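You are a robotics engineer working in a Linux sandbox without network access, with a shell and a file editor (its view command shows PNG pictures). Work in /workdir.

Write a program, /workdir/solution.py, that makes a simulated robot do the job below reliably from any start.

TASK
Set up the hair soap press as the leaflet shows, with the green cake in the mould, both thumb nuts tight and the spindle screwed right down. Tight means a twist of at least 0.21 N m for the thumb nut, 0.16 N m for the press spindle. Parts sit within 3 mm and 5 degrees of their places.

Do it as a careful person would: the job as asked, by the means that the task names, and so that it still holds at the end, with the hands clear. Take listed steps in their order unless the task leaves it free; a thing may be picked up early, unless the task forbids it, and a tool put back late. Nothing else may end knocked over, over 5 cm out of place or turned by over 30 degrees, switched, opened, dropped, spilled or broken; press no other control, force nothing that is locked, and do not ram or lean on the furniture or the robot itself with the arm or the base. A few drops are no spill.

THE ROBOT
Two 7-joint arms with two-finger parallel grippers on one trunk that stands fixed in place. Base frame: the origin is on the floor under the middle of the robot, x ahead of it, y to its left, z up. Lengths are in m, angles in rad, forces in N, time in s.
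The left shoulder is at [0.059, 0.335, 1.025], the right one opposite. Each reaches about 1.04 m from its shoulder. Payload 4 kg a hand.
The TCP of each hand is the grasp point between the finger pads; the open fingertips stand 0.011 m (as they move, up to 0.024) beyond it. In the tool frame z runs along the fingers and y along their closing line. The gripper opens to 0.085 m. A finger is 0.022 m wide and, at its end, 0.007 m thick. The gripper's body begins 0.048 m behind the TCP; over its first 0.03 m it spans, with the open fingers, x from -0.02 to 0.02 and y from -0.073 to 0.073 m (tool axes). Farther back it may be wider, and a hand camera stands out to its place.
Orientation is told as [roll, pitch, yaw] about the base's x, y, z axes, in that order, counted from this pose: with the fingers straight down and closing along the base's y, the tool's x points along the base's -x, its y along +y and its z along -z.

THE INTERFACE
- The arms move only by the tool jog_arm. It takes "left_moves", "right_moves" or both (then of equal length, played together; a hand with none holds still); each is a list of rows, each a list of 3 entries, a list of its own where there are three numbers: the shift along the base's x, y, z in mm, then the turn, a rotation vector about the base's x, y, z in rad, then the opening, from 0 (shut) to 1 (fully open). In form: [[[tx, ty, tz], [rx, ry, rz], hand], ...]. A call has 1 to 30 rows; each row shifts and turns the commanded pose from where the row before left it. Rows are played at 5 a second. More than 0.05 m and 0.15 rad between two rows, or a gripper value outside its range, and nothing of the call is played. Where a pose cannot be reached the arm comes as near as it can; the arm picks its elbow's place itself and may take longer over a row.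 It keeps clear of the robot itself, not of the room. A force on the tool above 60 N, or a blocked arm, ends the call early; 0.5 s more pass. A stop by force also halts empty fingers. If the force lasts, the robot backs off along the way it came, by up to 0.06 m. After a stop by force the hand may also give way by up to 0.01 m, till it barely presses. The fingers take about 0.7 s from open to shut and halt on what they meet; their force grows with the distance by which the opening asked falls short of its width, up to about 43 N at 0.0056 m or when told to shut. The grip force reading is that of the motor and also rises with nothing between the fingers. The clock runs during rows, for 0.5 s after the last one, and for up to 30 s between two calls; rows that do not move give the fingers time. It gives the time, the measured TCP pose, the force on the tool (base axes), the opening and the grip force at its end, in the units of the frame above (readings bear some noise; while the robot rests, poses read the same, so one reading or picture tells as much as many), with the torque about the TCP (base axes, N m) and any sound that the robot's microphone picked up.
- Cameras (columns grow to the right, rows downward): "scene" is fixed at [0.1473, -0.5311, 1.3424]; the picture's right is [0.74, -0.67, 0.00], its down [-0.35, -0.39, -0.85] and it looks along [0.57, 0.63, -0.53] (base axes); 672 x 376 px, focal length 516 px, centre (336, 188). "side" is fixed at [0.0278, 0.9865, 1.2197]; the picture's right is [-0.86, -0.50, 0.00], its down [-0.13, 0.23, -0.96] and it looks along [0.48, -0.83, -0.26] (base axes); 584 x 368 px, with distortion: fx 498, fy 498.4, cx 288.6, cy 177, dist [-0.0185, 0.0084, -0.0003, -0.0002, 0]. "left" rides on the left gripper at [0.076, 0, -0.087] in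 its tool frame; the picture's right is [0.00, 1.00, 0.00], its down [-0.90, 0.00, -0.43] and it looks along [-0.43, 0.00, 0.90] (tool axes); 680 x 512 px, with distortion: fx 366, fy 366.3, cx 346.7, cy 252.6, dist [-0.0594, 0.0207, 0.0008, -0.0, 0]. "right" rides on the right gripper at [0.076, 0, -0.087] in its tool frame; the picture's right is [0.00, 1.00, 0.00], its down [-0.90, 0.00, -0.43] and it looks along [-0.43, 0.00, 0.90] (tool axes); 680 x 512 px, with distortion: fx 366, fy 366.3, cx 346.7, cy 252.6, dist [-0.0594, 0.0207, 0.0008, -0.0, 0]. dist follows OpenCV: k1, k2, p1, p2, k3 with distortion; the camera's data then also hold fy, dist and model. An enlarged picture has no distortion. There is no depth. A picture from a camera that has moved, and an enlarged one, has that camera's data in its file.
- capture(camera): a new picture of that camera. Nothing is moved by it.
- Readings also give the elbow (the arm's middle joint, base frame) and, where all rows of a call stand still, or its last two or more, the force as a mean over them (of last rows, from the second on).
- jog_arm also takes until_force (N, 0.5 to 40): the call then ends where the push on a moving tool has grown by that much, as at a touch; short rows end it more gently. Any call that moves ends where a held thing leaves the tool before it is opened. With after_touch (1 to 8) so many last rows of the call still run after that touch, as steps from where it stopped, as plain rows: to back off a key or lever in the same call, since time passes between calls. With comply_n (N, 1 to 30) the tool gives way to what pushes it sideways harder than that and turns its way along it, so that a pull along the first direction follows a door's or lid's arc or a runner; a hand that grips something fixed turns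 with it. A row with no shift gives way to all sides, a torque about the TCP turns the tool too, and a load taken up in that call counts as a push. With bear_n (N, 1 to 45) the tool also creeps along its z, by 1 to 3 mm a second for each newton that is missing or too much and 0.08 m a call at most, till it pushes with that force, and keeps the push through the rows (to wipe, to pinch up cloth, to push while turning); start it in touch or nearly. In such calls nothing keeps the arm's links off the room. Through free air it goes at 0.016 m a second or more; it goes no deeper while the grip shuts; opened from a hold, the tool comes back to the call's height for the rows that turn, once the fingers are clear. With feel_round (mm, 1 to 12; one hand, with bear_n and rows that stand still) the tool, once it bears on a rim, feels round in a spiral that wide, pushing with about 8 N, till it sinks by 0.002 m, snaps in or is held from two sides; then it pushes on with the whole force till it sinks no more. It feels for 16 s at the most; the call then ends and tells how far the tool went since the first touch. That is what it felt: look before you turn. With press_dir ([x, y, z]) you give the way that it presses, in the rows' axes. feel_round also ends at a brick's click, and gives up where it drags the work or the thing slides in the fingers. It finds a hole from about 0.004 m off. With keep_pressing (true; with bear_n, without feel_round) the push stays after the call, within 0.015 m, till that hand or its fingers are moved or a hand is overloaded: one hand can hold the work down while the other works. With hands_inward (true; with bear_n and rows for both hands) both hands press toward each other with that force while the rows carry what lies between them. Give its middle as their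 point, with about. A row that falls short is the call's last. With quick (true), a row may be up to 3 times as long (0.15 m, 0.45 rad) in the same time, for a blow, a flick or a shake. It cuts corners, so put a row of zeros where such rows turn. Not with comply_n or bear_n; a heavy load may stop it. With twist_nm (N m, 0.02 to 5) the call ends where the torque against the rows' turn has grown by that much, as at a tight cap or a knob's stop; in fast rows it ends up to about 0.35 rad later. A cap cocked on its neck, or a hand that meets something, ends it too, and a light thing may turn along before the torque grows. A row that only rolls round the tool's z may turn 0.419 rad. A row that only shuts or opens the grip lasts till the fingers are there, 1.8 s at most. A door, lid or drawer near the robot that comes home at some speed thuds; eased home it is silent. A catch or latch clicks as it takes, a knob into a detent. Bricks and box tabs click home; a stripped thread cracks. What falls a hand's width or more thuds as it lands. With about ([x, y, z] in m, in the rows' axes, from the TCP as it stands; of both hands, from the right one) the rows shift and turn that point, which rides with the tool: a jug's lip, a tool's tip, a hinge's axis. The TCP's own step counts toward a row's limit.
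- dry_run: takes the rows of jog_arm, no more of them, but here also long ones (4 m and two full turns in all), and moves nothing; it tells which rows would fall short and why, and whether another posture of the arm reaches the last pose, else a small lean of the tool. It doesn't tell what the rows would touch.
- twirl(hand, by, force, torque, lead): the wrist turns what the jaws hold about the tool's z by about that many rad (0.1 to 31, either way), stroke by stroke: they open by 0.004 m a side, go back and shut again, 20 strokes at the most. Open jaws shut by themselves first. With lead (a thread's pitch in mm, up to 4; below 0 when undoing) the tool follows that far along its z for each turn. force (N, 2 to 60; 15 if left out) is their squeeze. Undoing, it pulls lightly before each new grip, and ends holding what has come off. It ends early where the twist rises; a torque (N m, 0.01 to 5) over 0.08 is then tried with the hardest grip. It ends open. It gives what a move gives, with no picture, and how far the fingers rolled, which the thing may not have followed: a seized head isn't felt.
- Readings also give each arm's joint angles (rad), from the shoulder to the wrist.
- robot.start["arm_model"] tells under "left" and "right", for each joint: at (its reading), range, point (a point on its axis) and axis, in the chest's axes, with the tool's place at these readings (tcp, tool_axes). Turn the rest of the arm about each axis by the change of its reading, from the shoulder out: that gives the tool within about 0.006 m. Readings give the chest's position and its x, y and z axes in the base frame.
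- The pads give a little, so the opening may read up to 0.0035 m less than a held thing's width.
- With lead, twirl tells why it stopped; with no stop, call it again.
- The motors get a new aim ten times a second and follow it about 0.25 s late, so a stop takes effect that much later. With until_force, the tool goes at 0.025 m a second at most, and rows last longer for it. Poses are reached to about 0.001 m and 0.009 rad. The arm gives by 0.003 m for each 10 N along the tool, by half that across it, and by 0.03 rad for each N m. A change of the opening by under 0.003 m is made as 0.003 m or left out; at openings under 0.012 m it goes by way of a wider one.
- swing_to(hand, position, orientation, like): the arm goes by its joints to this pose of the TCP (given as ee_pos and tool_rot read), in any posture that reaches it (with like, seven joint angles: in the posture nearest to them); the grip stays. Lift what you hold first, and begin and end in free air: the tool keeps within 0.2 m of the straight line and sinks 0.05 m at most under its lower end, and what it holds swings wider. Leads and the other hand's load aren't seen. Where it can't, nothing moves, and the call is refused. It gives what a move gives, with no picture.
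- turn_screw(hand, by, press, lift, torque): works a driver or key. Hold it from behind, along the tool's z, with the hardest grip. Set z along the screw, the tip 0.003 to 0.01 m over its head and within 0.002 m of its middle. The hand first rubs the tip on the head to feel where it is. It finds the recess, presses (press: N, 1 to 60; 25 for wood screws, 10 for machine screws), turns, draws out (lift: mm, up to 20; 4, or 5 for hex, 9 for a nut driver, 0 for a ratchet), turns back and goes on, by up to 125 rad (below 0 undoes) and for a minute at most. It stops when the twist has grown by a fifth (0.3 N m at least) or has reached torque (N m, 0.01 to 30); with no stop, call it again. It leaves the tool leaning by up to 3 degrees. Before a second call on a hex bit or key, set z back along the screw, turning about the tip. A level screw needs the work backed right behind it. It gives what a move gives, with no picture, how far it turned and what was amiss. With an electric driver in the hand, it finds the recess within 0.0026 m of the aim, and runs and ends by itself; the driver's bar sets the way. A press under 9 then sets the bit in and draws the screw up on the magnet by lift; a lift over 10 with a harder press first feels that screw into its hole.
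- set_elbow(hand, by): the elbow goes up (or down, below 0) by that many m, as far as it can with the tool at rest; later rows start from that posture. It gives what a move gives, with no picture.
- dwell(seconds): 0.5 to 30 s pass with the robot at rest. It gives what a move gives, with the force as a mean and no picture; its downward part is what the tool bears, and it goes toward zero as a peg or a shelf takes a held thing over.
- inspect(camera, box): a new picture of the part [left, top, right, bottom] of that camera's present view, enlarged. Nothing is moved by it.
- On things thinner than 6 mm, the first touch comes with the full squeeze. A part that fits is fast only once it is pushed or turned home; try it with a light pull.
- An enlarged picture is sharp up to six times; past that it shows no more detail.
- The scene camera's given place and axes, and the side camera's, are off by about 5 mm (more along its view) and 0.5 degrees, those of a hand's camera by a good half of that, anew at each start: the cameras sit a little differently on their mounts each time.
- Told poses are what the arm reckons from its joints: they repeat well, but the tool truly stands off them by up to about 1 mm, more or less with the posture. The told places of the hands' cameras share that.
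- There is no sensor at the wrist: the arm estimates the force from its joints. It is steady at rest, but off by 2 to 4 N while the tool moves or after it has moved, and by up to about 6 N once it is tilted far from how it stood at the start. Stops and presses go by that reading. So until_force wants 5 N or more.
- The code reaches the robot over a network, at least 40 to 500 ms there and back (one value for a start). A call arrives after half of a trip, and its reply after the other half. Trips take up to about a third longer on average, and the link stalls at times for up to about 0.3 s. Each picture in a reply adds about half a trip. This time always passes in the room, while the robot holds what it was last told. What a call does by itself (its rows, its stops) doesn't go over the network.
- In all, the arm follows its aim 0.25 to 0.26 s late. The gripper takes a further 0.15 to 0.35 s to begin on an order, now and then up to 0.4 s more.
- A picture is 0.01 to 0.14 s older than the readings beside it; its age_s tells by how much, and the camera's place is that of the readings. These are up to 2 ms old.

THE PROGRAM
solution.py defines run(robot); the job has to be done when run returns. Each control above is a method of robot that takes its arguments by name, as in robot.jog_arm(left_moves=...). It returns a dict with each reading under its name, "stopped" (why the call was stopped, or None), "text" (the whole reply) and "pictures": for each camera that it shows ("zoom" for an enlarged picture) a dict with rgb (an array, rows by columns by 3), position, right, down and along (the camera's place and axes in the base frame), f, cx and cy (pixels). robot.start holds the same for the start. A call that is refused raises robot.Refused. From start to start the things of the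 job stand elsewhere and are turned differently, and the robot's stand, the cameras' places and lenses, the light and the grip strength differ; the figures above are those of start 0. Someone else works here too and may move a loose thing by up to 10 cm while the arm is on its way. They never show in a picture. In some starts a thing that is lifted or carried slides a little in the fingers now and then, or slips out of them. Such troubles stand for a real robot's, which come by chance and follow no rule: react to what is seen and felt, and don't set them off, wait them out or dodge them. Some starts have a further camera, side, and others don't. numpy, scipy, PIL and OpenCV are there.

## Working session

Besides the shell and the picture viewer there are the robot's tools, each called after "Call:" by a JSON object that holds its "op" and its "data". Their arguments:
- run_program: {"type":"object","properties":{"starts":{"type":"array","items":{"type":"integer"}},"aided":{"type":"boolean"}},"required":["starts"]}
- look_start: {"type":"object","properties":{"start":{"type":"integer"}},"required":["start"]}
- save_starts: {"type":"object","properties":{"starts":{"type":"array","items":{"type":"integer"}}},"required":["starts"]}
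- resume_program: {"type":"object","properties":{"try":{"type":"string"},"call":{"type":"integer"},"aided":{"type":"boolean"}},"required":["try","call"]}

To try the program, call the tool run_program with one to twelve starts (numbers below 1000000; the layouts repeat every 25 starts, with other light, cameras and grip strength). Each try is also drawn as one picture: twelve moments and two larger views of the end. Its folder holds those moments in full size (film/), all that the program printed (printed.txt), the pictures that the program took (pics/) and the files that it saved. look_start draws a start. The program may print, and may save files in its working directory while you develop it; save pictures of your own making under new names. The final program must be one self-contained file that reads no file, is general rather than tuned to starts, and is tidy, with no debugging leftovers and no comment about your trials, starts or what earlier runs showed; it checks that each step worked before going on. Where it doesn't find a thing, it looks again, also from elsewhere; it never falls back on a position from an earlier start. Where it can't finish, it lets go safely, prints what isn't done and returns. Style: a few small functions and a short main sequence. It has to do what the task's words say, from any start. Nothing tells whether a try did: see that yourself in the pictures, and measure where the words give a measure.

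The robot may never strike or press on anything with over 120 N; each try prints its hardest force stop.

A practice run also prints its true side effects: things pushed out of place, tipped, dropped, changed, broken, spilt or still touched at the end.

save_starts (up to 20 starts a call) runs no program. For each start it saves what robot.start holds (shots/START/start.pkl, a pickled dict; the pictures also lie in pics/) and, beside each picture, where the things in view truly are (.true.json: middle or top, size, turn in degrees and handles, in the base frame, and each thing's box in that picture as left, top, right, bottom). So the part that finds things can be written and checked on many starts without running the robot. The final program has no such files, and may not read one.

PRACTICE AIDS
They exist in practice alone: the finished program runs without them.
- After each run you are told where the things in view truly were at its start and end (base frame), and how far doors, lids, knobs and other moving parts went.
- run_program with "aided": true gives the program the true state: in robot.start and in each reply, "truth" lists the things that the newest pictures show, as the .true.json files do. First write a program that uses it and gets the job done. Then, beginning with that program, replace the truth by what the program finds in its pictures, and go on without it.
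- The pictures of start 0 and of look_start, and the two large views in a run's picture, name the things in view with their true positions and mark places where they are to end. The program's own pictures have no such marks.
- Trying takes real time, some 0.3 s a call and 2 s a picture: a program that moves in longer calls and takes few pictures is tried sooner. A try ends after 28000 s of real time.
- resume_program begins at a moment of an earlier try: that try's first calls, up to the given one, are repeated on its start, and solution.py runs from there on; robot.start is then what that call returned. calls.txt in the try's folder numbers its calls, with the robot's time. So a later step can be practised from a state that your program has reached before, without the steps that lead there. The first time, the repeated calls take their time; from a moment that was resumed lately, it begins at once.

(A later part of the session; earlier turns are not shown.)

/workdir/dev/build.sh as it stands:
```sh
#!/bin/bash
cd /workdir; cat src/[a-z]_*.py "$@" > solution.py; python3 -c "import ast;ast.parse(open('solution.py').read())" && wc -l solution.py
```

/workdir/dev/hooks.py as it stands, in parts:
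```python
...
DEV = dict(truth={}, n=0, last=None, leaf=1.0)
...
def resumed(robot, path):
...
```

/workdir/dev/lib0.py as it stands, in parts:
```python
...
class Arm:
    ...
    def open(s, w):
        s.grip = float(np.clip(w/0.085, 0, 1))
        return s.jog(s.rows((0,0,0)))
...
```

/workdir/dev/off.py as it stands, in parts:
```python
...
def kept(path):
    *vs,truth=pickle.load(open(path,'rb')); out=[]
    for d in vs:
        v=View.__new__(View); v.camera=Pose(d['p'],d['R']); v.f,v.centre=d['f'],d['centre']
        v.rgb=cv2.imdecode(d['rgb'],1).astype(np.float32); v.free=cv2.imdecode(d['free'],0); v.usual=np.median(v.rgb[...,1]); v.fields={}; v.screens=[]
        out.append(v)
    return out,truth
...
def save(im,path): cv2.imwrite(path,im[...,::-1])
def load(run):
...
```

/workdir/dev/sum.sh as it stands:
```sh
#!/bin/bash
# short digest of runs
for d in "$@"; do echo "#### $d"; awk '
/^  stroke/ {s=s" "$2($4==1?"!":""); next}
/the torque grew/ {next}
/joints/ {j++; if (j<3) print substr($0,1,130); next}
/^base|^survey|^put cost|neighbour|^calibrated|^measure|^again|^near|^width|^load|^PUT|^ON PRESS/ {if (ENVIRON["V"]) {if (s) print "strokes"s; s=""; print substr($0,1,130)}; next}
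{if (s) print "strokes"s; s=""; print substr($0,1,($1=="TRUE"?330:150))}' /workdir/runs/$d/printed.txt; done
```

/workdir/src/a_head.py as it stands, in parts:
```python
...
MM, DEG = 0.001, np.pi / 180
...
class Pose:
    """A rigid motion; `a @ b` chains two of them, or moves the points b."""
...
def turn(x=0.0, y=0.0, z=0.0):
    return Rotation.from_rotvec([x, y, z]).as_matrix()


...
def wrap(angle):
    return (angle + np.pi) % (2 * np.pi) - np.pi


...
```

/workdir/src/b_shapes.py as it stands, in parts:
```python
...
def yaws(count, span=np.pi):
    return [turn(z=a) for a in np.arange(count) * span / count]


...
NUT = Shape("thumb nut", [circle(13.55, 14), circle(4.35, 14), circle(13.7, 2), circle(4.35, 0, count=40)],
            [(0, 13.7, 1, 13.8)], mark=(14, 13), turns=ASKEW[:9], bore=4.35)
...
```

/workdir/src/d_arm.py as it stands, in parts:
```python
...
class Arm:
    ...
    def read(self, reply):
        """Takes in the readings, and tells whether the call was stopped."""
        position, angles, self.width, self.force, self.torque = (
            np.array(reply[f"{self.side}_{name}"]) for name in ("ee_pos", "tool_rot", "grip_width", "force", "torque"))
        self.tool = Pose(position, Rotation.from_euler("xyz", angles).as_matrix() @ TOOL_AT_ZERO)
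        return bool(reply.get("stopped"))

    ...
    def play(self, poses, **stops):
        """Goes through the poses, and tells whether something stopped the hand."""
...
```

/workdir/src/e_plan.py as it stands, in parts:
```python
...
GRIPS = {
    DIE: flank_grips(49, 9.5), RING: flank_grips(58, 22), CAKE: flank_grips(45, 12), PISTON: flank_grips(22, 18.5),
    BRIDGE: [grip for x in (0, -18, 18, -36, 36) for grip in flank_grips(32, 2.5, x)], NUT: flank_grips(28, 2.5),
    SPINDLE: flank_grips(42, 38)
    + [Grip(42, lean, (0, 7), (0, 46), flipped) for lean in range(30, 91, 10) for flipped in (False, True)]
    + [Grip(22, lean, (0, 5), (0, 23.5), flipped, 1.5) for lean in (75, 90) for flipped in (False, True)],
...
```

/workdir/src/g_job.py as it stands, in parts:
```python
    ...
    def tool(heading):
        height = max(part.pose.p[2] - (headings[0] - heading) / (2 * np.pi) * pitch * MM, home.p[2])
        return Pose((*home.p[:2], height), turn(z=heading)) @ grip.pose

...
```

```bash
cd /workdir; dev/sum.sh 032_start3 032_start4 032_start5 | grep -v "^TRUE" | cut -c1-170
```

```text
#### 032_start3
=== checkpoint 1 calls 20 time 38.9 real 98 cpu 45
plan flower die cost 0.25 left grip 1 lean 12 [ -2.23 -11.79   3.03]
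=== checkpoint 2 calls 48 time 130.8 real 167 cpu 51
plan mould ring cost 0.26 left grip 1 lean 12 [ -1.97 -11.84   4.3 ]
=== checkpoint 3 calls 70 time 179.7 real 216 cpu 56
plan soap cake cost 0.24 left grip 1 lean 12 [ -2.36 -11.77   0.1 ]
=== checkpoint 4 calls 92 time 226.2 real 264 cpu 60
plan press piston cost 0.24 left grip 1 lean 12 [-24.88 -11.83  -4.  ]
=== checkpoint 5 calls 116 time 276.6 real 316 cpu 64
plan press bridge cost 0.93 left grip 2 lean 24 [-23.92  -1.92 -52.81]
=== checkpoint 6 calls 138 time 325.2 real 368 cpu 68
plan thumb nut cost 0.24 left grip 1 lean 12 [-8.09 -8.86  1.91]
plan thumb nut cost 0.24 left grip 1 lean 12 [-7.85 -9.08  3.55]
=== checkpoint 7t calls 170 time 395.1 real 438 cpu 78
strokes left lean 0 [ 49.37 -90.63]
strokes 140 140 140 140 140 140 140 140 140 140 140 140 140 140 140 94! 140 140 140 3! 2!
=== checkpoint 7 calls 266 time 689.5 real 740 cpu 81
plan thumb nut cost 0.24 right grip 1 lean 12 [  2.22 -11.79  -3.19]
=== checkpoint 8t calls 294 time 749.6 real 789 cpu 88
strokes right lean 12 [ 93.79 -46.21]
strokes 140 140 140 140 140 140 140 140 140 140 140 140 140 140 140 140 140 140 140 140 3! 5!
=== checkpoint 8 calls 394 time 1057.4 real 1140 cpu 91
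Trouble: no grip reaches both the press spindle and its place.
Trouble: the press spindle is not on the press.
plan press spindle cost 3.90 right grip 12 lean 60 [-11.83  -8.62   8.87]
   [441 joints right] [0.92 1.14 0.08 0.77 1.   1.38 1.29] elbow [0.298, -0.0301, 1.1991]
   [442 joints right] [0.92 1.18 0.09 0.78 1.   1.35 1.25] elbow [0.3009, -0.0249, 1.1861]
=== checkpoint 9t calls 449 time 1208.5 real 1279 cpu 125
strokes left lean 12 [ 34.27 -85.73]
strokes 120 120 120 120 120 120 120 120 120 120 120 120 120 120 120 120 120 107! 9! 4! 1! 1!
=== checkpoint 9 calls 553 time 1511.9 real 1588 cpu 135
#### 032_start4
=== checkpoint 1 calls 20 time 37.0 real 97 cpu 45
plan flower die cost 0.27 left grip 1 lean 12 [ -5.05 -10.07  -1.71]
   [stop 36] stopped in row 3 (left hand): the held thing left the tool; the commanded pose is now the measured one
Trouble: the left arm was stopped on its way.
Trouble: the flower die is not on the press.
plan flower die cost 0.74 left grip 3 lean 36 [  4.26 -35.75   4.65]
   [70 joints left] [ 0.27  0.59  0.35  2.42  0.21 -0.47 -0.37] elbow [0.2888, 0.2739, 1.3741]
=== checkpoint 2 calls 86 time 232.8 real 283 cpu 88
plan mould ring cost 0.27 left grip 1 lean 12 [  0.08 -12.     3.93]
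=== checkpoint 3 calls 110 time 282.2 real 333 cpu 94
plan soap cake cost 0.24 left grip 1 lean 12 [-26.55 -13.38  -2.96]
Trouble: the soap cake is not on the press.
Trouble: the soap cake was not found.
=== checkpoint 4 calls 153 time 390.1 real 441 cpu 122
plan press piston cost 0.24 left grip 1 lean 12 [-17.09 -12.44  -2.47]
=== checkpoint 5 calls 175 time 433.5 real 484 cpu 125
plan press bridge cost 0.99 left grip 1 lean 12 [-12.    -0.3  -68.33]
=== checkpoint 6 calls 197 time 478.0 real 526 cpu 128
plan thumb nut cost 0.15 left grip 0 lean 0 [ 0.   -0.    1.97]
plan thumb nut cost 0.15 left grip 0 lean 0 [-0.   -0.    0.53]
=== checkpoint 7t calls 227 time 545.6 real 583 cpu 140
strokes left lean 0 [ 59.08 -80.92]
strokes 140 140 140 140 140 140 140 140 140 140 140 140 140 140 140 140 5! 112! 29! 5! 3!
=== checkpoint 7 calls 323 time 809.5 real 867 cpu 142
plan thumb nut cost 0.24 left grip 1 lean 12 [ -6.43 -10.13  -0.04]
plan thumb nut cost 0.24 left grip 1 lean 12 [ -6.34 -10.19   0.47]
   [stop 341] stopped in row 5 (left hand): the held thing left the tool; the commanded pose is now the measured one
Trouble: the left arm was stopped on its way.
Trouble: the thumb nut is not on the press.
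plan thumb nut cost 0.48 left grip 2 lean 24 [-12.15 -20.7    1.8 ]
plan thumb nut cost 0.48 left grip 2 lean 24 [-12.85 -20.27  -0.15]
=== checkpoint 8t calls 397 time 985.0 real 1028 cpu 179
strokes left lean 24 [ 48.14 -91.86]
strokes 140 140 140 140 140 140 140 140 140 140 140 140 140 140 140 112! 140 0! 1!
=== checkpoint 8 calls 485 time 1238.5 real 1289 cpu 182
plan press spindle cost 3.48 right grip 17 lean 90 [ 32.31 -13.21 138.22]
   [stop 501] stopped in row 5 (right hand): the held thing left the tool; the commanded pose is now the measured one
Trouble: the right arm was stopped on its way.
Trouble: the press spindle is not on the press.
plan press spindle cost 2.33 right grip 13 lean 70 [ 21.78  -8.61 121.68]
=== checkpoint 9t calls 551 time 1412.8 real 1442 cpu 219
strokes left lean 12 [ 53.46 -86.54]
strokes 140 140 140 95! 140 140 140 140 140 140 140 140 140 140 140 95! 12! 1! 2!
=== checkpoint 9 calls 643 time 1684.3 real 1739 cpu 223
#### 032_start5
=== checkpoint 1 calls 20 time 41.9 real 103 cpu 47
plan flower die cost 0.26 left grip 1 lean 12 [ -3.27 -11.55  -3.91]
=== checkpoint 2 calls 48 time 134.8 real 175 cpu 53
plan mould ring cost 0.26 left grip 1 lean 12 [ -1.76 -11.87  -0.3 ]
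Trouble: the mould ring has been moved.
Trouble: the mould ring is not on the press.
plan mould ring cost 0.53 left grip 2 lean 24 [ -3.9  -23.68  -2.96]
=== checkpoint 3 calls 105 time 282.6 real 320 cpu 89
plan soap cake cost 0.24 left grip 1 lean 12 [ -1.79 -11.87  -4.53]
=== checkpoint 4 calls 127 time 332.9 real 372 cpu 95
plan press piston cost 0.24 left grip 1 lean 12 [-19.6  -13.26   4.07]
=== checkpoint 5 calls 149 time 383.5 real 420 cpu 99
plan press bridge cost 0.78 left grip 1 lean 12 [-11.93   1.29 -63.63]
=== checkpoint 6 calls 171 time 434.0 real 471 cpu 102
plan thumb nut cost 0.45 left grip 1 lean 12 [ -5.23 -10.8    9.39]
plan thumb nut cost 0.49 left grip 2 lean 24 [ -9.45 -22.06  12.15]
=== checkpoint 7t calls 201 time 505.8 real 530 cpu 110
strokes left lean 0 [ 54.63 -85.37]
strokes 140 140 140 140 140 140 140 140 140 140 140 140 140 140 140 140 140 140 140 140 3! 50
strokes left lean 0 [ 54.62 -85.38]
strokes 140 140 140 140 140 140 6! 50
strokes left lean 0 [ 54.64 -85.36]
strokes 140 140 140 140 140 50
strokes left lean 0 [ 54.66 -85.34]
strokes 140 140 140 140 140 8! 11!
=== checkpoint 7 calls 421 time 1179.2 real 1217 cpu 120
plan thumb nut cost 0.40 right grip 1 lean 12 [  2.7  -11.69  -4.76]
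=== checkpoint 8t calls 449 time 1243.3 real 1271 cpu 127
strokes left lean 12 [ 34.04 -85.96]
strokes 120 120 120 120 120 120 120 120 120 120 120 120 120 120 120 120 120 120 120 120 120 120 22! 24!
=== checkpoint 8 calls 559 time 1569.8 real 1611 cpu 131
plan press spindle cost 3.82 right grip 19 lean 75 [ 18.41 -44.08 114.13]
=== checkpoint 9t calls 588 time 1642.9 real 1676 cpu 139
strokes left lean 12 [ 49.15 -90.85]
strokes 140 140 140 140 140 140 140 140 140 140 140 140 140 140 140 63! 5! 4! 2! 2!
=== checkpoint 9 calls 684 time 1935.8 real 1982 cpu 146
```

```bash
cd /workdir && cat > dev/yaws.py <<'EOF'
import pickle,glob,sys,numpy as np,re
for d in sys.argv[1:]:
    print('##',d, 'grip', re.findall(r'grip (\d+\.\d)', open(f'/workdir/runs/{d}/printed.txt').read())[:12]); hist={}
    for f in sorted(glob.glob(f'/workdir/runs/{d}/k*_press.pkl')):
        T=pickle.load(open(f,'rb'))[-1]
        if 'press base' not in T: continue
        b=np.array(T['press base'][0]['centre'])
        for n in ('thumb nut','press spindle'):
            for t in T.get(n,[]):
                c=(np.array(t['centre'])-b)*1000
                if c[2]>45 and np.hypot(*c[:2])<80:
                    key=n[-3:]+('' if n[0]=='p' else '+' if c[1]>0 else '-'); e=(round(c[2]),t['yaw']-T['press base'][0]['yaw'])
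                    if hist.setdefault(key,[e])[-1]!=e: hist[key].append(e)
    for k,h in hist.items(): print('  ',k,[(z,int((h[0][1]-y+180)%360-180)) for z,y in h])
EOF
python3 dev/yaws.py 028_start3 028_start8 030_start0 030_start1 031_start0 032_start3 032_start4 032_start5; grep -n "stroke\|ON PRESS" runs/032_start5/printed.txt | sed -n 18,75p | cut -c1-110
```

```text
## 028_start3 grip ['25.8', '25.6', '25.6', '26.0', '26.0', '25.7']
   nut+ [(59, 0), (56, -120), (53, 119), (52, 23), (52, 27), (52, 30), (52, 31), (52, 33), (52, 34), (52, 35), (52, 36), (52, 37), (52, 38), (52, 39)]
## 028_start8 grip ['38.9', '38.5', '38.9', '38.7', '38.5', '38.9', '38.5', '38.7']
   nut+ [(59, 0), (56, -120), (53, 121), (52, 23), (52, 27), (52, 29), (52, 32), (52, 31)]
   nut- [(59, 0), (56, -121), (53, 117), (52, 24), (52, 27), (52, 30), (52, 32)]
   dle [(64, 0), (61, -80), (59, 40), (55, -81), (54, -1)]
## 030_start0 grip ['43.0', '42.4', '42.8', '43.2', '42.4', '42.7', '43.1', '42.0', '42.8']
   nut+ [(59, 0), (52, 24)]
   nut- [(59, 0), (52, 21)]
   dle [(64, 0), (54, -2)]
## 030_start1 grip ['42.1', '42.2', '42.4', '41.9', '42.5', '43.1', '43.0', '42.7']
   nut+ [(59, 0), (52, 25)]
   nut- [(59, 0), (52, 39)]
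   dle [(64, 0), (54, -4)]
## 031_start0 grip ['42.5']
   nut+ [(52, 0)]
   nut- [(52, 0)]
   dle [(64, 0), (54, -3)]
## 032_start3 grip ['25.9', '25.5', '26.0', '26.2', '25.8', '25.6', '26.3', '25.5']
   nut+ [(59, 0), (52, 21), (52, 20)]
   nut- [(59, 0), (52, 21)]
   dle [(64, 0), (54, -1)]
## 032_start4 grip ['42.9', '42.5', '42.3', '41.8', '43.1', '43.1', '42.7', '43.0', '42.7', '42.6', '43.0']
   nut+ [(59, 0), (52, 27)]
   nut- [(59, 0), (52, 26)]
   dle [(64, 0), (54, -5)]
## 032_start5 grip ['20.7', '20.2', '19.9', '21.0', '21.3', '21.1', '21.2', '21.2']
   nut+ [(59, 0), (52, 18), (52, 21), (52, 23), (52, 25), (52, 24)]
   nut- [(59, 0), (52, 16)]
   dle [(64, 0), (54, -1)]
124:  stroke 140 stop 0 at 0.47 z 3.2 [-0.5 -1.9  2.1]
125:  stroke 140 stop 0 at 0.47 z 2.7 [-1.3 -1.7  1.2]
126:  stroke 140 stop 0 at 0.47 z 2.3 [-1.  -1.2  2. ]
127:  stroke 140 stop 0 at 0.47 z 1.8 [-1.2 -0.3  2.2]
128:  stroke 140 stop 0 at 0.47 z 1.3 [-2.2  0.7  2.3]
129:  stroke 140 stop 0 at 0.47 z 0.8 [-1.2 -1.6  1.5]
130:  stroke 140 stop 0 at 0.47 z 0.3 [-1.7 -0.9  1.8]
131:  stroke 140 stop 0 at 0.47 z 0.0 [-1.3 -2.1  2.1]
132:  stroke 140 stop 0 at 0.47 z 0.0 [-0.8 -2.1  1.8]
133:  stroke 140 stop 0 at 0.47 z 0.0 [ 0.8 -2.1  2.4]
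134:  stroke 140 stop 0 at 0.47 z 0.0 [-0.5  0.3  2.2]
135:  stroke 140 stop 0 at 0.47 z 0.0 [ 0.6 -3.   1.9]
137:  stroke 3 stop 1 at 0.24 z 0.0 [2.4 1.3 2.6]
138:  stroke 50 stop 0 at 0.24 z 0.0 [2.6 0.8 1.8]
140:ON PRESS thumb nut 0.73 [705 158 859] tilt 0.0 err [ 0.4 -0.1 -0.8] tilt 0 rel [70.  -0.2 98. ] yaw -0.15
141:strokes left lean 0 [ 54.62 -85.38]
143:ON PRESS thumb nut 0.72 [705 158 860] tilt 0.0 err [ 0.1 -0.3 -0. ] tilt 0 rel [69.6  0.5 99.2] yaw -0.20
144:  stroke 140 stop 0 at 0.47 z 0.2 [-1.1 -1.6  1.9]
145:  stroke 140 stop 0 at 0.47 z 0.0 [-0.7  0.2  1.3]
146:  stroke 140 stop 0 at 0.47 z 0.0 [-0.5 -0.6  2.3]
147:  stroke 140 stop 0 at 0.47 z 0.0 [-2.1 -3.   2. ]
148:  stroke 140 stop 0 at 0.47 z 0.0 [ 0.6 -0.2  2.3]
149:  stroke 140 stop 0 at 0.47 z 0.0 [-3.  -2.1  2.3]
151:  stroke 6 stop 1 at 0.24 z 0.0 [ 0.1 -0.5  2.2]
152:  stroke 50 stop 0 at 0.24 z 0.0 [ 1.6 -1.8  2.4]
154:ON PRESS thumb nut 0.71 [705 158 860] tilt 0.0 err [ 0.5 -0.2 -0.3] tilt 0 rel [69.9  0.6 99. ] yaw 0.01
155:strokes left lean 0 [ 54.64 -85.36]
157:ON PRESS thumb nut 0.72 [706 158 859] tilt 0.0 err [ 0.7 -0.1 -0.6] tilt 0 rel [69.9  0.1 98.1] yaw 0.46
158:  stroke 140 stop 0 at 0.47 z 0.0 [-1.5 -3.3  2.3]
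159:  stroke 140 stop 0 at 0.47 z 0.0 [-1.6 -1.9  3.6]
160:  stroke 140 stop 0 at 0.47 z 0.0 [1.  0.5 3. ]
161:  stroke 140 stop 0 at 0.47 z 0.0 [-0.8 -1.3  3. ]
162:  stroke 140 stop 0 at 0.47 z 0.0 [-0.7 -2.6  1.9]
163:  stroke 50 stop 0 at 0.24 z 0.0 [1.7 0.  3.4]
165:ON PRESS thumb nut 0.71 [706 158 860] tilt 0.0 err [ 0.6 -0.1 -0.2] tilt 0 rel [69.9  0.7 99. ] yaw -0.03
166:strokes left lean 0 [ 54.66 -85.34]
168:ON PRESS thumb nut 0.71 [706 158 860] tilt 0.0 err [ 0.7 -0.4 -0.2] tilt 0 rel [69.7  0.6 99.1] yaw -0.15
169:  stroke 140 stop 0 at 0.47 z 0.1 [-2.5 -1.6  3.2]
170:  stroke 140 stop 0 at 0.47 z 0.0 [-2.8 -1.7  2.8]
171:  stroke 140 stop 0 at 0.47 z 0.0 [-1.7 -2.3  2.9]
172:  stroke 140 stop 0 at 0.47 z 0.0 [-1.2 -3.   1.1]
173:  stroke 140 stop 0 at 0.47 z 0.0 [-1.5 -3.2  1.9]
175:  stroke 8 stop 1 at 0.24 z 0.0 [1.7 2.3 3.1]
177:  stroke 11 stop 1 at 0.24 z 0.0 [2.1 1.4 1.6]
179:ON PRESS thumb nut 0.70 [706 158 860] tilt 0.0 err [ 1.2 -0.2 -0.4] tilt 0 rel [69.9 -0.  98. ] yaw 0.35
192:ON PRESS thumb nut 0.72 [710  18 868] tilt 0.0 err [-0.3  0.3  1. ] tilt 0 rel [-70.2   0.8 108.2] yaw -0.
194:strokes left lean 12 [ 34.04 -85.96]
196:ON PRESS thumb nut 0.71 [710  18 867] tilt 0.0 err [ 0.1 -0.3 -0.2] tilt 0 rel [-69.8  -0.2 105.6] yaw 0.0
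197:  stroke 120 stop 0 at 0.47 z 6.6 [0.4 0.3 1.4]
198:  stroke 120 stop 0 at 0.47 z 6.1 [0.5 0.6 3.4]
199:  stroke 120 stop 0 at 0.47 z 5.7 [ 0.1 -0.9  1.6]
200:  stroke 120 stop 0 at 0.47 z 5.3 [ 1.2 -0.8  2.8]
201:  stroke 120 stop 0 at 0.47 z 4.9 [ 3.7 -0.7  1.2]
202:  stroke 120 stop 0 at 0.47 z 4.5 [0.4 2.2 1.5]
203:  stroke 120 stop 0 at 0.47 z 4.1 [-0.6 -0.6  1.5]
204:  stroke 120 stop 0 at 0.47 z 3.6 [-2.2  0.2  1.6]
205:  stroke 120 stop 0 at 0.47 z 3.2 [ 0.9 -1.4  3.7]
206:  stroke 120 stop 0 at 0.47 z 2.8 [-0.4 -0.7  0.5]
```

```bash
cd /workdir
cat dev/r2.py; grep -n "stop" runs/030_start0/printed.txt | head -5; sed -n 255,275p runs/030_start0/calls.txt | cut -c1-150; ls runs/030_start0/state*
```

```text
def run(robot):
    bench, robot = resumed(robot, "/workdir/runs/028_start3/state7t.pkl")
    arm = bench.arms[0]; arm.opening = 0.04
    grip = GRIPS[NUT][0]
    P = arm.tool @ grip.pose.inv
    print("start", P.p / MM, P.yaw / DEG, P.tilt / DEG, arm.width)
    h = [P.yaw]
    def nut():
        t = [t for t in robot.capture(camera="left")["truth"] if t["name"] == "thumb nut" and t["centre"][2] > 0.8]
        return t[0]["yaw"] if t else None
    def twist():
        return (arm.torque + np.cross(arm.tool.p - P.p, arm.force))[2]
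    def go(by, row=6, **k):
        n = max(1, int(round(abs(by) / row)))
        s = arm.play([Pose(P.p, turn(z=h[0] + by * DEG * (i + 1) / n)) @ grip.pose for i in range(n)], **k)
        h[0] = (arm.aim @ grip.pose.inv).yaw
        return s
    def lag(): return rotation_between(arm.aim.R, arm.tool.R)[2] / 0.03
    arm.grip(0); print("nut", nut(), "twist %.2f" % twist(), DEV["last"]["left_grasp_force"])
    go(-90); print("90: nut", nut(), "twist %.2f lag %.2f" % (twist(), lag()))
    for i in range(14):
        go(-5, 5); print("h %.0f" % (h[0] / DEG), "twist %.2f lag %.2f" % (twist(), lag()), "nut", nut())
    arm.grip(0.04); print("open twist %.2f lag %.2f" % (twist(), lag()))
    go(160, 8); arm.grip(0); print("nut", nut(), "twist %.2f lag %.2f" % (twist(), lag()))
    for i in range(10):
        go(-4, 4); print("h %.0f" % (h[0] / DEG), "twist %.2f lag %.2f" % (twist(), lag()), "nut", nut())
    for row in (3, 6, 8, 8):
        go(-24, row); a, b = twist(), lag(); arm.play([arm.aim]); c, d = twist(), lag(); arm.grip(0.04)
        print("row", row, "twist %.2f lag %.2f | later %.2f %.2f | open %.2f %.2f" % (a, b, c, d, twist(), lag()), "nut", nut()); arm.grip(0)
    arm.grip(0.04); go(90, 8)
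    for tq in (0.22, 0.3, 0.4):
        r = robot.twirl(hand="left", by=2.0, force=15, torque=tq, lead=1.25); print(r["text"][:1500] if tq == 0.22 else [l for l in r["text"].split("\n") if "left_" not in l and "right_" not in l]); arm.read(r); print("nut", nut())
108:  stroke 140 stop 0 at 0.47 z 6.8 [-5.6 -5.   1.8]
109:  stroke 140 stop 0 at 0.47 z 6.3 [-4.4 -4.7  0.7]
110:  stroke 140 stop 0 at 0.47 z 5.8 [-4.9 -5.4 -0.3]
111:  stroke 140 stop 0 at 0.47 z 5.3 [-3.3 -5.9  0.5]
112:  stroke 140 stop 0 at 0.47 z 4.8 [-6.3 -3.5  0.1]
255 681.2 s jog_arm
256 682.9 s jog_arm
257 688.0 s jog_arm
258 689.9 s jog_arm
259 694.6 s jog_arm
260 696.4 s jog_arm
261 701.4 s jog_arm
262 703.3 s jog_arm
263 708.0 s jog_arm
264 709.7 s jog_arm
265 714.7 s jog_arm
266 716.5 s jog_arm
267 719.9 s jog_arm
268 721.7 s jog_arm
269 725.0 s jog_arm
270 727.0 s jog_arm
271 733.3 s jog_arm
272 735.0 s jog_arm
273 738.5 s jog_arm
274 740.5 s jog_arm
275 747.2 s jog_arm
runs/030_start0/state1.pkl
runs/030_start0/state2.pkl
runs/030_start0/state3.pkl
runs/030_start0/state4.pkl
runs/030_start0/state5.pkl
runs/030_start0/state6.pkl
runs/030_start0/state7.pkl
runs/030_start0/state7t.pkl
runs/030_start0/state8.pkl
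runs/030_start0/state8t.pkl
runs/030_start0/state9.pkl
runs/030_start0/state9t.pkl
```

```bash
cd /workdir && cat > dev/r3.py <<'EOF'

def run(robot):
    bench, robot = resumed(robot, "/workdir/runs/030_start0/state7t.pkl")
    arm = bench.arms[0]; arm.opening = 0.04
    grip = GRIPS[NUT][1]
    P = arm.tool @ grip.pose.inv
    print("start", P.p / MM, P.yaw / DEG, P.tilt / DEG, arm.width)
    h = [P.yaw]
    y0 = [t["yaw"] for t in pickle.load(open(sorted(__import__("glob").glob("/workdir/runs/030_start0/k*_press.pkl"))[[i for i, f in enumerate(sorted(__import__("glob").glob("/workdir/runs/030_start0/k*_press.pkl"))) if any(t["centre"][2] > 0.8 for t in pickle.load(open(f, "rb"))[-1].get("thumb nut", []))][0]], "rb"))[-1]["thumb nut"] if t["centre"][2] > 0.8][0]
    def nut():
        t = [t for t in robot.capture(camera="left")["truth"] if t["name"] == "thumb nut" and t["centre"][2] > 0.8]
        return round(wrap((y0 - t[0]["yaw"]) * DEG) / DEG) if t else None
    def twist():
        return (arm.torque + np.cross(arm.tool.p - P.p, arm.force))[2]
    def go(by, row=6, **k):
        n = max(1, int(round(abs(by) / row)))
        s = arm.play([Pose(P.p, turn(z=h[0] + by * DEG * (i + 1) / n)) @ grip.pose for i in range(n)], **k)
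        h[0] = (arm.aim @ grip.pose.inv).yaw
        return s
    arm.grip(0); print("nut", nut(), "twist %.2f" % twist(), DEV["last"]["left_grasp_force"])
    go(-35); print("35: nut", nut(), "twist %.2f" % twist())
    for tq in (0.06, 0.06, 0.06, 0.1, 0.1, 0.15, 0.15, 0.21, 0.21, 0.25, 0.3, 0.35, 0.4, 0.45, 0.5):
        h0 = h[0]; s = go(-30, 1, twist_nm=tq); a = twist()
        n = nut(); arm.grip(0.036); b = twist(); arm.grip(0)
        print("tq %.2f stop %d turned %.1f twist %.2f open %.2f closed %.2f" % (tq, s, (h0 - h[0]) / DEG, a, b, twist()), "nut", n)
        if h[0] < P.yaw - 120 * DEG:
            arm.grip(0.04); go(100); arm.grip(0)
    arm.grip(0.04)
    print("undo")
    arm.grip(0)
    for tq in (0.1, 0.15, 0.21, 0.25, 0.3, 0.35, 0.4, 0.45):
        h0 = h[0]; s = go(15, 1, twist_nm=tq); a = twist()
        n = nut(); arm.grip(0.036); b = twist(); arm.grip(0)
        print("tq %.2f stop %d turned %.1f twist %.2f open %.2f closed %.2f" % (tq, s, (h0 - h[0]) / DEG, a, b, twist()), "nut", n)
EOF
dev/build.sh dev/hooks.py dev/r3.py
```

```text
1289 solution.py
```

Call:
{"op": "resume_program", "data": {"try": "030_start0", "call": 265, "aided": true}}

```text
start 0: the program ran to its end; ended at 894 s after 101 calls; force stops 0; side effects: pr nut0 is still touched; picture: runs/033_start0/film.png
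truly, at the start (base frame, m): press base middle [0.714, -0.005, 0.808], turned -88.0 degrees; flower die middle [0.552, 0.172, 0.763], turned 88.0 degrees; mould ring middle [0.719, 0.179, 0.776], turned -90.0 degrees; soap cake middle [0.52, 0.066, 0.765], turned -153.0 degrees; press piston middle [0.729, 0.267, 0.77], turned -54.0 degrees; press bridge middle [0.588, 0.024, 0.761], turned -90.0 degrees; thumb nut middle [0.585, -0.125, 0.761], turned -5.0 degrees; thumb nut middle [0.591, -0.186, 0.761], turned 134.0 degrees; press spindle middle [0.717, -0.242, 0.766], turned -162.0 degrees; shampoo bar middle [0.638, -0.29, 0.755], turned -94.0 degrees
truly, at the end (base frame, m): press base middle [0.714, -0.005, 0.808], turned -88.0 degrees; flower die middle [0.715, -0.006, 0.772], turned 94.0 degrees; mould ring middle [0.714, -0.007, 0.793], turned -110.0 degrees; soap cake middle [0.714, -0.008, 0.792], turned -164.0 degrees; press piston middle [0.714, -0.006, 0.819], turned -76.0 degrees; press bridge middle [0.714, -0.005, 0.846], turned -88.0 degrees; thumb nut middle [0.711, 0.065, 0.86], turned 4.0 degrees; thumb nut middle [0.591, -0.186, 0.761], turned 134.0 degrees; press spindle middle [0.717, -0.242, 0.766], turned -162.0 degrees; work board middle [0.778, 0.023, 0.749], turned -90.0 degrees; leaflet middle [0.942, 0.022, 0.887], turned -90.0 degrees; parts stand middle [0.732, -0.156, 0.766], turned -90.0 degrees; green mailer left front ear middle [0.572, -0.48, 0.746], turned to -0.0 degrees (shut 90.0, open 0.0); green mailer front wall middle [0.57, -0.6, 0.746], turned to 0.0 degrees (shut 90.0, open 0.0); green mailer left outer wall middle [0.658, -0.47, 0.746], turned to -0.0 degrees (shut 90.0, open 0.0); green mailer left wall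 top middle [0.658, -0.435, 0.746], turned to 0.0 degrees (shut 90.0, open 0.0)
truly, parts that move: green mailer left inner wall turns from 90 (shut) to 0 (open) degrees: 0 at the start, 0 to 0 on the way, 0 at the end; green mailer left front ear turns from 90 (shut) to 0 (open) degrees: -0 at the start, -0 to -0 on the way, -0 at the end; green mailer left wall top turns from 90 (shut) to 0 (open) degrees: 0 at the start, 0 to 0 on the way, 0 at the end; green mailer left outer wall turns from 90 (shut) to 0 (open) degrees: -0 at the start, -0 to -0 on the way, -0 at the end; green mailer front wall turns from 90 (shut) to 0 (open) degrees: 0 at the start, 0 to 0 on the way, 0 at the end; green mailer right front ear turns from 90 (shut) to 0 (open) degrees: -0 at the start, -0 to -0 on the way, -0 at the end; green mailer left back ear turns from 90 (shut) to 0 (open) degrees: 0 at the start, 0 to 0 on the way, 0 at the end

   [stop 37] stopped in row 3 (left hand): the torque grew by the amount asked; the commanded pose is now the measured one
tq 0.21 stop 1 turned 0.5 twist -0.10 open -0.04 closed -0.05 nut 14
   [stop 41] stopped in row 5 (left hand): the torque grew by the amount asked; the commanded pose is now the measured one
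tq 0.25 stop 1 turned 3.3 twist 0.01 open 0.06 closed -0.02 nut 17
   [stop 45] stopped in row 3 (left hand): the torque grew by the amount asked; the commanded pose is now the measured one
tq 0.30 stop 1 turned 0.4 twist 0.12 open 0.29 closed 0.30 nut 17
tq 0.35 stop 0 turned 30.0 twist 0.40 open -0.03 closed -0.07 nut 22
   [stop 53] stopped in row 3 (left hand): the torque grew by the amount asked; the commanded pose is now the measured one
tq 0.40 stop 1 turned 1.3 twist 0.17 open 0.11 closed 0.05 nut 22
   [stop 57] stopped in row 4 (left hand): the torque grew by the amount asked; the commanded pose is now the measured one
tq 0.45 stop 1 turned 1.9 twist 0.07 open 0.18 closed 0.12 nut 22
tq 0.50 stop 0 turned 30.0 twist 0.22 open 0.10 closed 0.11 nut 24
undo
   [stop 70] stopped in row 2 (left hand): the torque grew by the amount asked; the commanded pose is now the measured one
tq 0.10 stop 1 turned -1.1 twist 0.15 open -0.02 closed 0.00 nut 24
   [stop 74] stopped in row 3 (left hand): the torque grew by the amount asked; the commanded pose is now the measured one
tq 0.15 stop 1 turned -0.9 twist 0.22 open 0.08 closed -0.03 nut 24
   [stop 78] stopped in row 3 (left hand): the torque grew by the amount asked; the commanded pose is now the measured one
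tq 0.21 stop 1 turned -1.0 twist 0.21 open 0.08 closed 0.24 nut 24
   [stop 82] stopped in row 3 (left hand): the torque grew by the amount asked; the commanded pose is now the measured one
tq 0.25 stop 1 turned -1.2 twist 0.11 open -0.03 closed 0.03 nut 24
   [stop 86] stopped in row 3 (left hand): the torque grew by the amount asked; the commanded pose is now the measured one
tq 0.30 stop 1 turned -0.8 twist -0.08 open 0.00 closed -0.15 nut 24
   [stop 90] stopped in row 8 (left hand): the torque grew by the amount asked; the commanded pose is now the measured one
tq 0.35 stop 1 turned -6.4 twist -0.05 open -0.05 closed -0.16 nut 23
tq 0.40 stop 0 turned -15.0 twist -0.21 open 0.09 closed 0.05 nut 22
   [stop 98] stopped in row 4 (left hand): the torque grew by the amount asked; the commanded pose is now the measured one
tq 0.45 stop 1 turned -2.5 twist -0.02 open 0.02 closed -0.03 nut 21
```

```bash
cd /workdir && grep -v "stop [0-9]*\]" runs/033_start0/printed.txt | head -20; grep -n "true\|shots" start0/pics/*.json | head -3; python3 - <<'EOF'
import json,glob
print(json.dumps(json.load(open(sorted(glob.glob('/workdir/shots/*/pics/*scene.true.json'))[0])))[:2500])
EOF
```

```text
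start [711.92  64.75 853.17] 47.55371620373795 0.17116078485290223 0.0395
nut -57 twist 0.11 42.7
35: nut -22 twist 0.05
tq 0.06 stop 1 turned 0.8 twist 0.09 open 0.10 closed 0.11 nut -22
tq 0.06 stop 1 turned 1.1 twist 0.05 open 0.07 closed 0.07 nut -21
tq 0.06 stop 1 turned 1.4 twist 0.18 open 0.21 closed 0.20 nut -19
tq 0.10 stop 0 turned 30.0 twist 0.27 open 0.12 closed 0.18 nut 11
tq 0.10 stop 1 turned 0.4 twist 0.05 open 0.08 closed 0.04 nut 11
tq 0.15 stop 1 turned 0.1 twist -0.05 open 0.04 closed 0.03 nut 12
tq 0.15 stop 1 turned 0.2 twist -0.18 open -0.02 closed -0.09 nut 12
tq 0.21 stop 1 turned 1.3 twist 0.03 open 0.01 closed 0.03 nut 14
tq 0.21 stop 1 turned 0.5 twist -0.10 open -0.04 closed -0.05 nut 14
tq 0.25 stop 1 turned 3.3 twist 0.01 open 0.06 closed -0.02 nut 17
tq 0.30 stop 1 turned 0.4 twist 0.12 open 0.29 closed 0.30 nut 17
tq 0.35 stop 0 turned 30.0 twist 0.40 open -0.03 closed -0.07 nut 22
tq 0.40 stop 1 turned 1.3 twist 0.17 open 0.11 closed 0.05 nut 22
tq 0.45 stop 1 turned 1.9 twist 0.07 open 0.18 closed 0.12 nut 22
tq 0.50 stop 0 turned 30.0 twist 0.22 open 0.10 closed 0.11 nut 24
undo
tq 0.10 stop 1 turned -1.1 twist 0.15 open -0.02 closed 0.00 nut 24
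{"time_s": 0.0, "things": [{"name": "press base", "centre": [0.714, -0.005, 0.808], "size": [0.184, 0.11, 0.108], "yaw": -88.0, "tilt": 0, "foot_top_z": [0.754, 0.862], "box": [321, 172, 430, 272]}, {"name": "flower die", "centre": [0.552, 0.172, 0.763], "size": [0.059, 0.059, 0.018], "yaw": 88.0, "tilt": 0, "foot_top_z": [0.754, 0.772], "box": [231, 215, 263, 239]}, {"name": "mould ring", "centre": [0.719, 0.179, 0.776], "size": [0.058, 0.058, 0.044], "yaw": -90.0, "tilt": 0, "foot_top_z": [0.754, 0.798], "box": [298, 171, 326, 204]}, {"name": "soap cake", "centre": [0.52, 0.066, 0.765], "size": [0.045, 0.045, 0.022], "yaw": -153.0, "tilt": 0, "foot_top_z": [0.754, 0.776], "box": [252, 246, 279, 272]}, {"name": "press piston", "centre": [0.729, 0.267, 0.77], "size": [0.049, 0.049, 0.032], "yaw": -54.0, "tilt": 0, "foot_top_z": [0.754, 0.786], "box": [279, 164, 302, 184]}, {"name": "press bridge", "centre": [0.588, 0.024, 0.761], "size": [0.172, 0.032, 0.014], "yaw": -90.0, "tilt": 0, "foot_top_z": [0.754, 0.768], "box": [276, 228, 350, 287]}, {"name": "thumb nut", "centre": [0.585, -0.125, 0.761], "size": [0.028, 0.028, 0.014], "yaw": -5.0, "tilt": 0, "foot_top_z": [0.754, 0.768], "box": [362, 292, 380, 309]}, {"name": "thumb nut", "centre": [0.591, -0.186, 0.761], "size": [0.028, 0.028, 0.014], "yaw": 134.0, "tilt": 0, "foot_top_z": [0.754, 0.768], "box": [393, 311, 412, 329]}, {"name": "press spindle", "centre": [0.717, -0.242, 0.766], "size": [0.042, 0.042, 0.054], "yaw": -162.0, "tilt": 90, "foot_top_z": [0.744, 0.789], "box": [466, 288, 504, 317]}, {"name": "shampoo bar", "centre": [0.638, -0.29, 0.755], "size": [0.04, 0.056, 0.02], "yaw": -94.0, "tilt": 0, "foot_top_z": [0.745, 0.765], "box": [455, 326, 503, 370]}]}
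```

```bash
cd /workdir
grep -n "cake" runs/032_start4/printed.txt | cut -c1-150; ls runs/032_start4/*cake*; grep -n -A22 "checkpoint 8 " runs/032_start3/printed.txt | grep -v "survey.*\(die\|nut\|base\)" | cut -c1-160; awk '/checkpoint 8 /{p=1} p' runs/032_start3/printed.txt | grep -v "^  stroke\|^survey" | cut -c1-170 | sed -n 8,24p
```

```text
7:survey soap cake 0.51 [655 389 763] tilt 28.4 err [ 0.7 -0.8 -0.7] tilt 27
30:survey soap cake 0.53 [655 390 762] tilt 26.5 err [ 0.6  0.2 -2.3] tilt 27
66:measure soap cake 0.59 [655 390 763] tilt 27.1 err [ 1.5 -0.1 -0.6] tilt 27
67:plan soap cake cost 0.24 left grip 1 lean 12 [-26.55 -13.38  -2.96]
68:again 1.00 soap cake 0.60 [656 390 763] tilt 27.1 err [ 1.9  0.2 -0.6] tilt 27 rel [ 0.3 -0.3  0.1] yaw -1.69
76:ON PRESS soap cake 0.76 [722 136 788] tilt 0.0 err [ 2.6 -0.3 -4.4] tilt 0 rel [-1.2 -1.5 20.2] yaw 0.40
77:Trouble: the soap cake is not on the press.
81:survey soap cake 0.19 [597  68 757] tilt 0.0 err [-121.9  -68.   -34.9] tilt 0
88:Trouble: the soap cake was not found.
90:ON PRESS soap cake 0.76 [720 136 790] tilt 0.0 err [ 1.1  0.1 -2. ] tilt 0 rel [-0.3 -0.6 24.2] yaw -0.95
104:TRUE {'base': [[0.0, 0.0, 0.0, 0]], 'die': [[1.0, -1.0, -36.0, 0]], 'ring': [[0.0, -1.0, -15.0, 0]], 'cake': [[0.0, -1.0, -16.0, 0]], 'piston': [[
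256:TRUE {'base': [[0.0, 0.0, 0.0, 0]], 'die': [[0.0, -1.0, -36.0, 0]], 'ring': [[0.0, -1.0, -15.0, 0]], 'cake': [[0.0, -1.0, -16.0, 0]], 'piston': [[
287:TRUE {'base': [[0.0, 0.0, 0.0, 0]], 'die': [[0.0, -1.0, -36.0, 0]], 'ring': [[0.0, -1.0, -15.0, 0]], 'cake': [[0.0, -1.0, -16.0, 0]], 'piston': [[
runs/032_start4/v030_cake.jpg
runs/032_start4/v033_cake.jpg
runs/032_start4/v037_cake.jpg
runs/032_start4/v040_cake.jpg
169:=== checkpoint 8 calls 394 time 1057.4 real 1140 cpu 91
170-measure press spindle 0.43 [ 748 -258  759] tilt 66.0 err [ 1.  -0.3  0.1] tilt 66
171-  neighbour hair oil carton 0.71 [ 759 -292  754] tilt 0.0 err [ 1.2 -0.7 -2. ] tilt 0
172-Trouble: no grip reaches both the press spindle and its place.
173-base press base 0.46 [707  21 808] tilt 0.0 err [0.8 0.5 0.4] tilt 0 rel [-0.6 -0.3  0.1] yaw 0.04
174-ON PRESS press spindle 0.08 [714  24 883] tilt 5.2 err [-33.4 281.9 123.9] tilt 66 rel [  3.2  -9.1 101.4] yaw -86.01
175-Trouble: the press spindle is not on the press.
177-survey parts stand 0.83 [ 725 -160  765] tilt 0.0 err [ 1.2 -0.2 -0.7] tilt 0
178-survey press spindle 0.46 [ 750 -258  756] tilt 65.5 err [ 3.3  0.1 -3.1] tilt 66
179-survey shampoo bar 0.79 [ 640 -290  751] tilt 0.0 err [ 2.2 -0.1 -3.7] tilt 0
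180-survey hair oil carton 0.75 [ 762 -291  751] tilt 0.0 err [ 4.  -0.4 -4.5] tilt 0
181-measure press spindle 0.49 [ 748 -258  758] tilt 66.0 err [ 1.2 -0.4 -0.5] tilt 66
182-  neighbour hair oil carton 0.83 [ 760 -292  752] tilt 0.0 err [ 1.8 -0.9 -4. ] tilt 0
183-plan press spindle cost 3.90 right grip 12 lean 60 [-11.83  -8.62   8.87]
184-base press base 0.51 [707  20 808] tilt 0.0 err [ 1.3  0.2 -0.1] tilt 0 rel [-0.5 -1.6 -1.5] yaw -0.55
185-again 1.00 press spindle 0.43 [ 748 -259  758] tilt 66.0 err [ 0.6 -0.6 -0.5] tilt 66 rel [0.3 0.  0.6] yaw 0.07
186-width 0.0424 tool error [ 0.79 -0.19  2.77] grip 25.5
187-put cost 0.89 [  59.99   -1.09 -118.62]
188-load load 0.57 shift [ 0.52  0.15 -0.44] tilt [ 0.04 -0.01 -0.07] width 0.0424  TRUE [ 0.09  0.93 -1.05] tilt 1 vs 0.1
189-put cost 0.77 [-37.9  -46.5  110.94]
190-   [441 joints right] [0.92 1.14 0.08 0.77 1.   1.38 1.29] elbow [0.298, -0.0301, 1.1991]
191-   [442 joints right] [0.92 1.18 0.09 0.78 1.   1.35 1.25] elbow [0.3009, -0.0249, 1.1861]
measure press spindle 0.49 [ 748 -258  758] tilt 66.0 err [ 1.2 -0.4 -0.5] tilt 66
  neighbour hair oil carton 0.83 [ 760 -292  752] tilt 0.0 err [ 1.8 -0.9 -4. ] tilt 0
plan press spindle cost 3.90 right grip 12 lean 60 [-11.83  -8.62   8.87]
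base press base 0.51 [707  20 808] tilt 0.0 err [ 1.3  0.2 -0.1] tilt 0 rel [-0.5 -1.6 -1.5] yaw -0.55
again 1.00 press spindle 0.43 [ 748 -259  758] tilt 66.0 err [ 0.6 -0.6 -0.5] tilt 66 rel [0.3 0.  0.6] yaw 0.07
width 0.0424 tool error [ 0.79 -0.19  2.77] grip 25.5
put cost 0.89 [  59.99   -1.09 -118.62]
load load 0.57 shift [ 0.52  0.15 -0.44] tilt [ 0.04 -0.01 -0.07] width 0.0424  TRUE [ 0.09  0.93 -1.05] tilt 1 vs 0.1
put cost 0.77 [-37.9  -46.5  110.94]
   [441 joints right] [0.92 1.14 0.08 0.77 1.   1.38 1.29] elbow [0.298, -0.0301, 1.1991]
   [442 joints right] [0.92 1.18 0.09 0.78 1.   1.35 1.25] elbow [0.3009, -0.0249, 1.1861]
   [443 joints right] [0.92 1.2  0.09 0.78 1.   1.35 1.24] elbow [0.302, -0.022, 1.1781]
PUT False [-0.4  -0.41 -0.65] [ 0.  -0.8  1.7]
   [444 joints right] [0.92 1.2  0.09 0.78 1.   1.34 1.23] elbow [0.302, -0.022, 1.177]
   [445 joints right] [0.96 1.18 0.08 0.77 0.99 1.4  1.24] elbow [0.2871, -0.015, 1.1861]
base press base 0.40 [708  20 808] tilt 0.0 err [1.8 0.3 0.4] tilt 0 rel [ 0.1 -0.4  0.5] yaw 0.04
ON PRESS press spindle 0.54 [708  20 872] tilt 0.0 err [1.1 0.3 0.5] tilt 0 rel [ 0.  -0.3 90.8] yaw -71.34
```

```bash
cd /workdir && cat > /tmp/t.py <<'EOF'
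exec(open('/workdir/dev/off.py').read())
ims=[]
for d in ('032_start3','032_start4','032_start5'):
    F=[f for f in sorted(glob.glob(f'/workdir/runs/{d}/k*_measure.pkl'))]
    V,T=kept(F[-2] if d=='032_start4' else F[-1]); ims.append(V[1].rgb)
    f=sorted(glob.glob(f'/workdir/runs/{d}/k*_again.pkl')); V,T=kept(f[-2] if d=='032_start4' else f[-1]); ims.append(V[0].rgb)
ims=[cv2.resize(i,(600,450)) for i in ims]
save(np.vstack([np.hstack(ims[0::2]),np.hstack(ims[1::2])]).astype(np.uint8),'/tmp/m.jpg')
EOF
python3 /tmp/t.py
```

```text
(no output)
```

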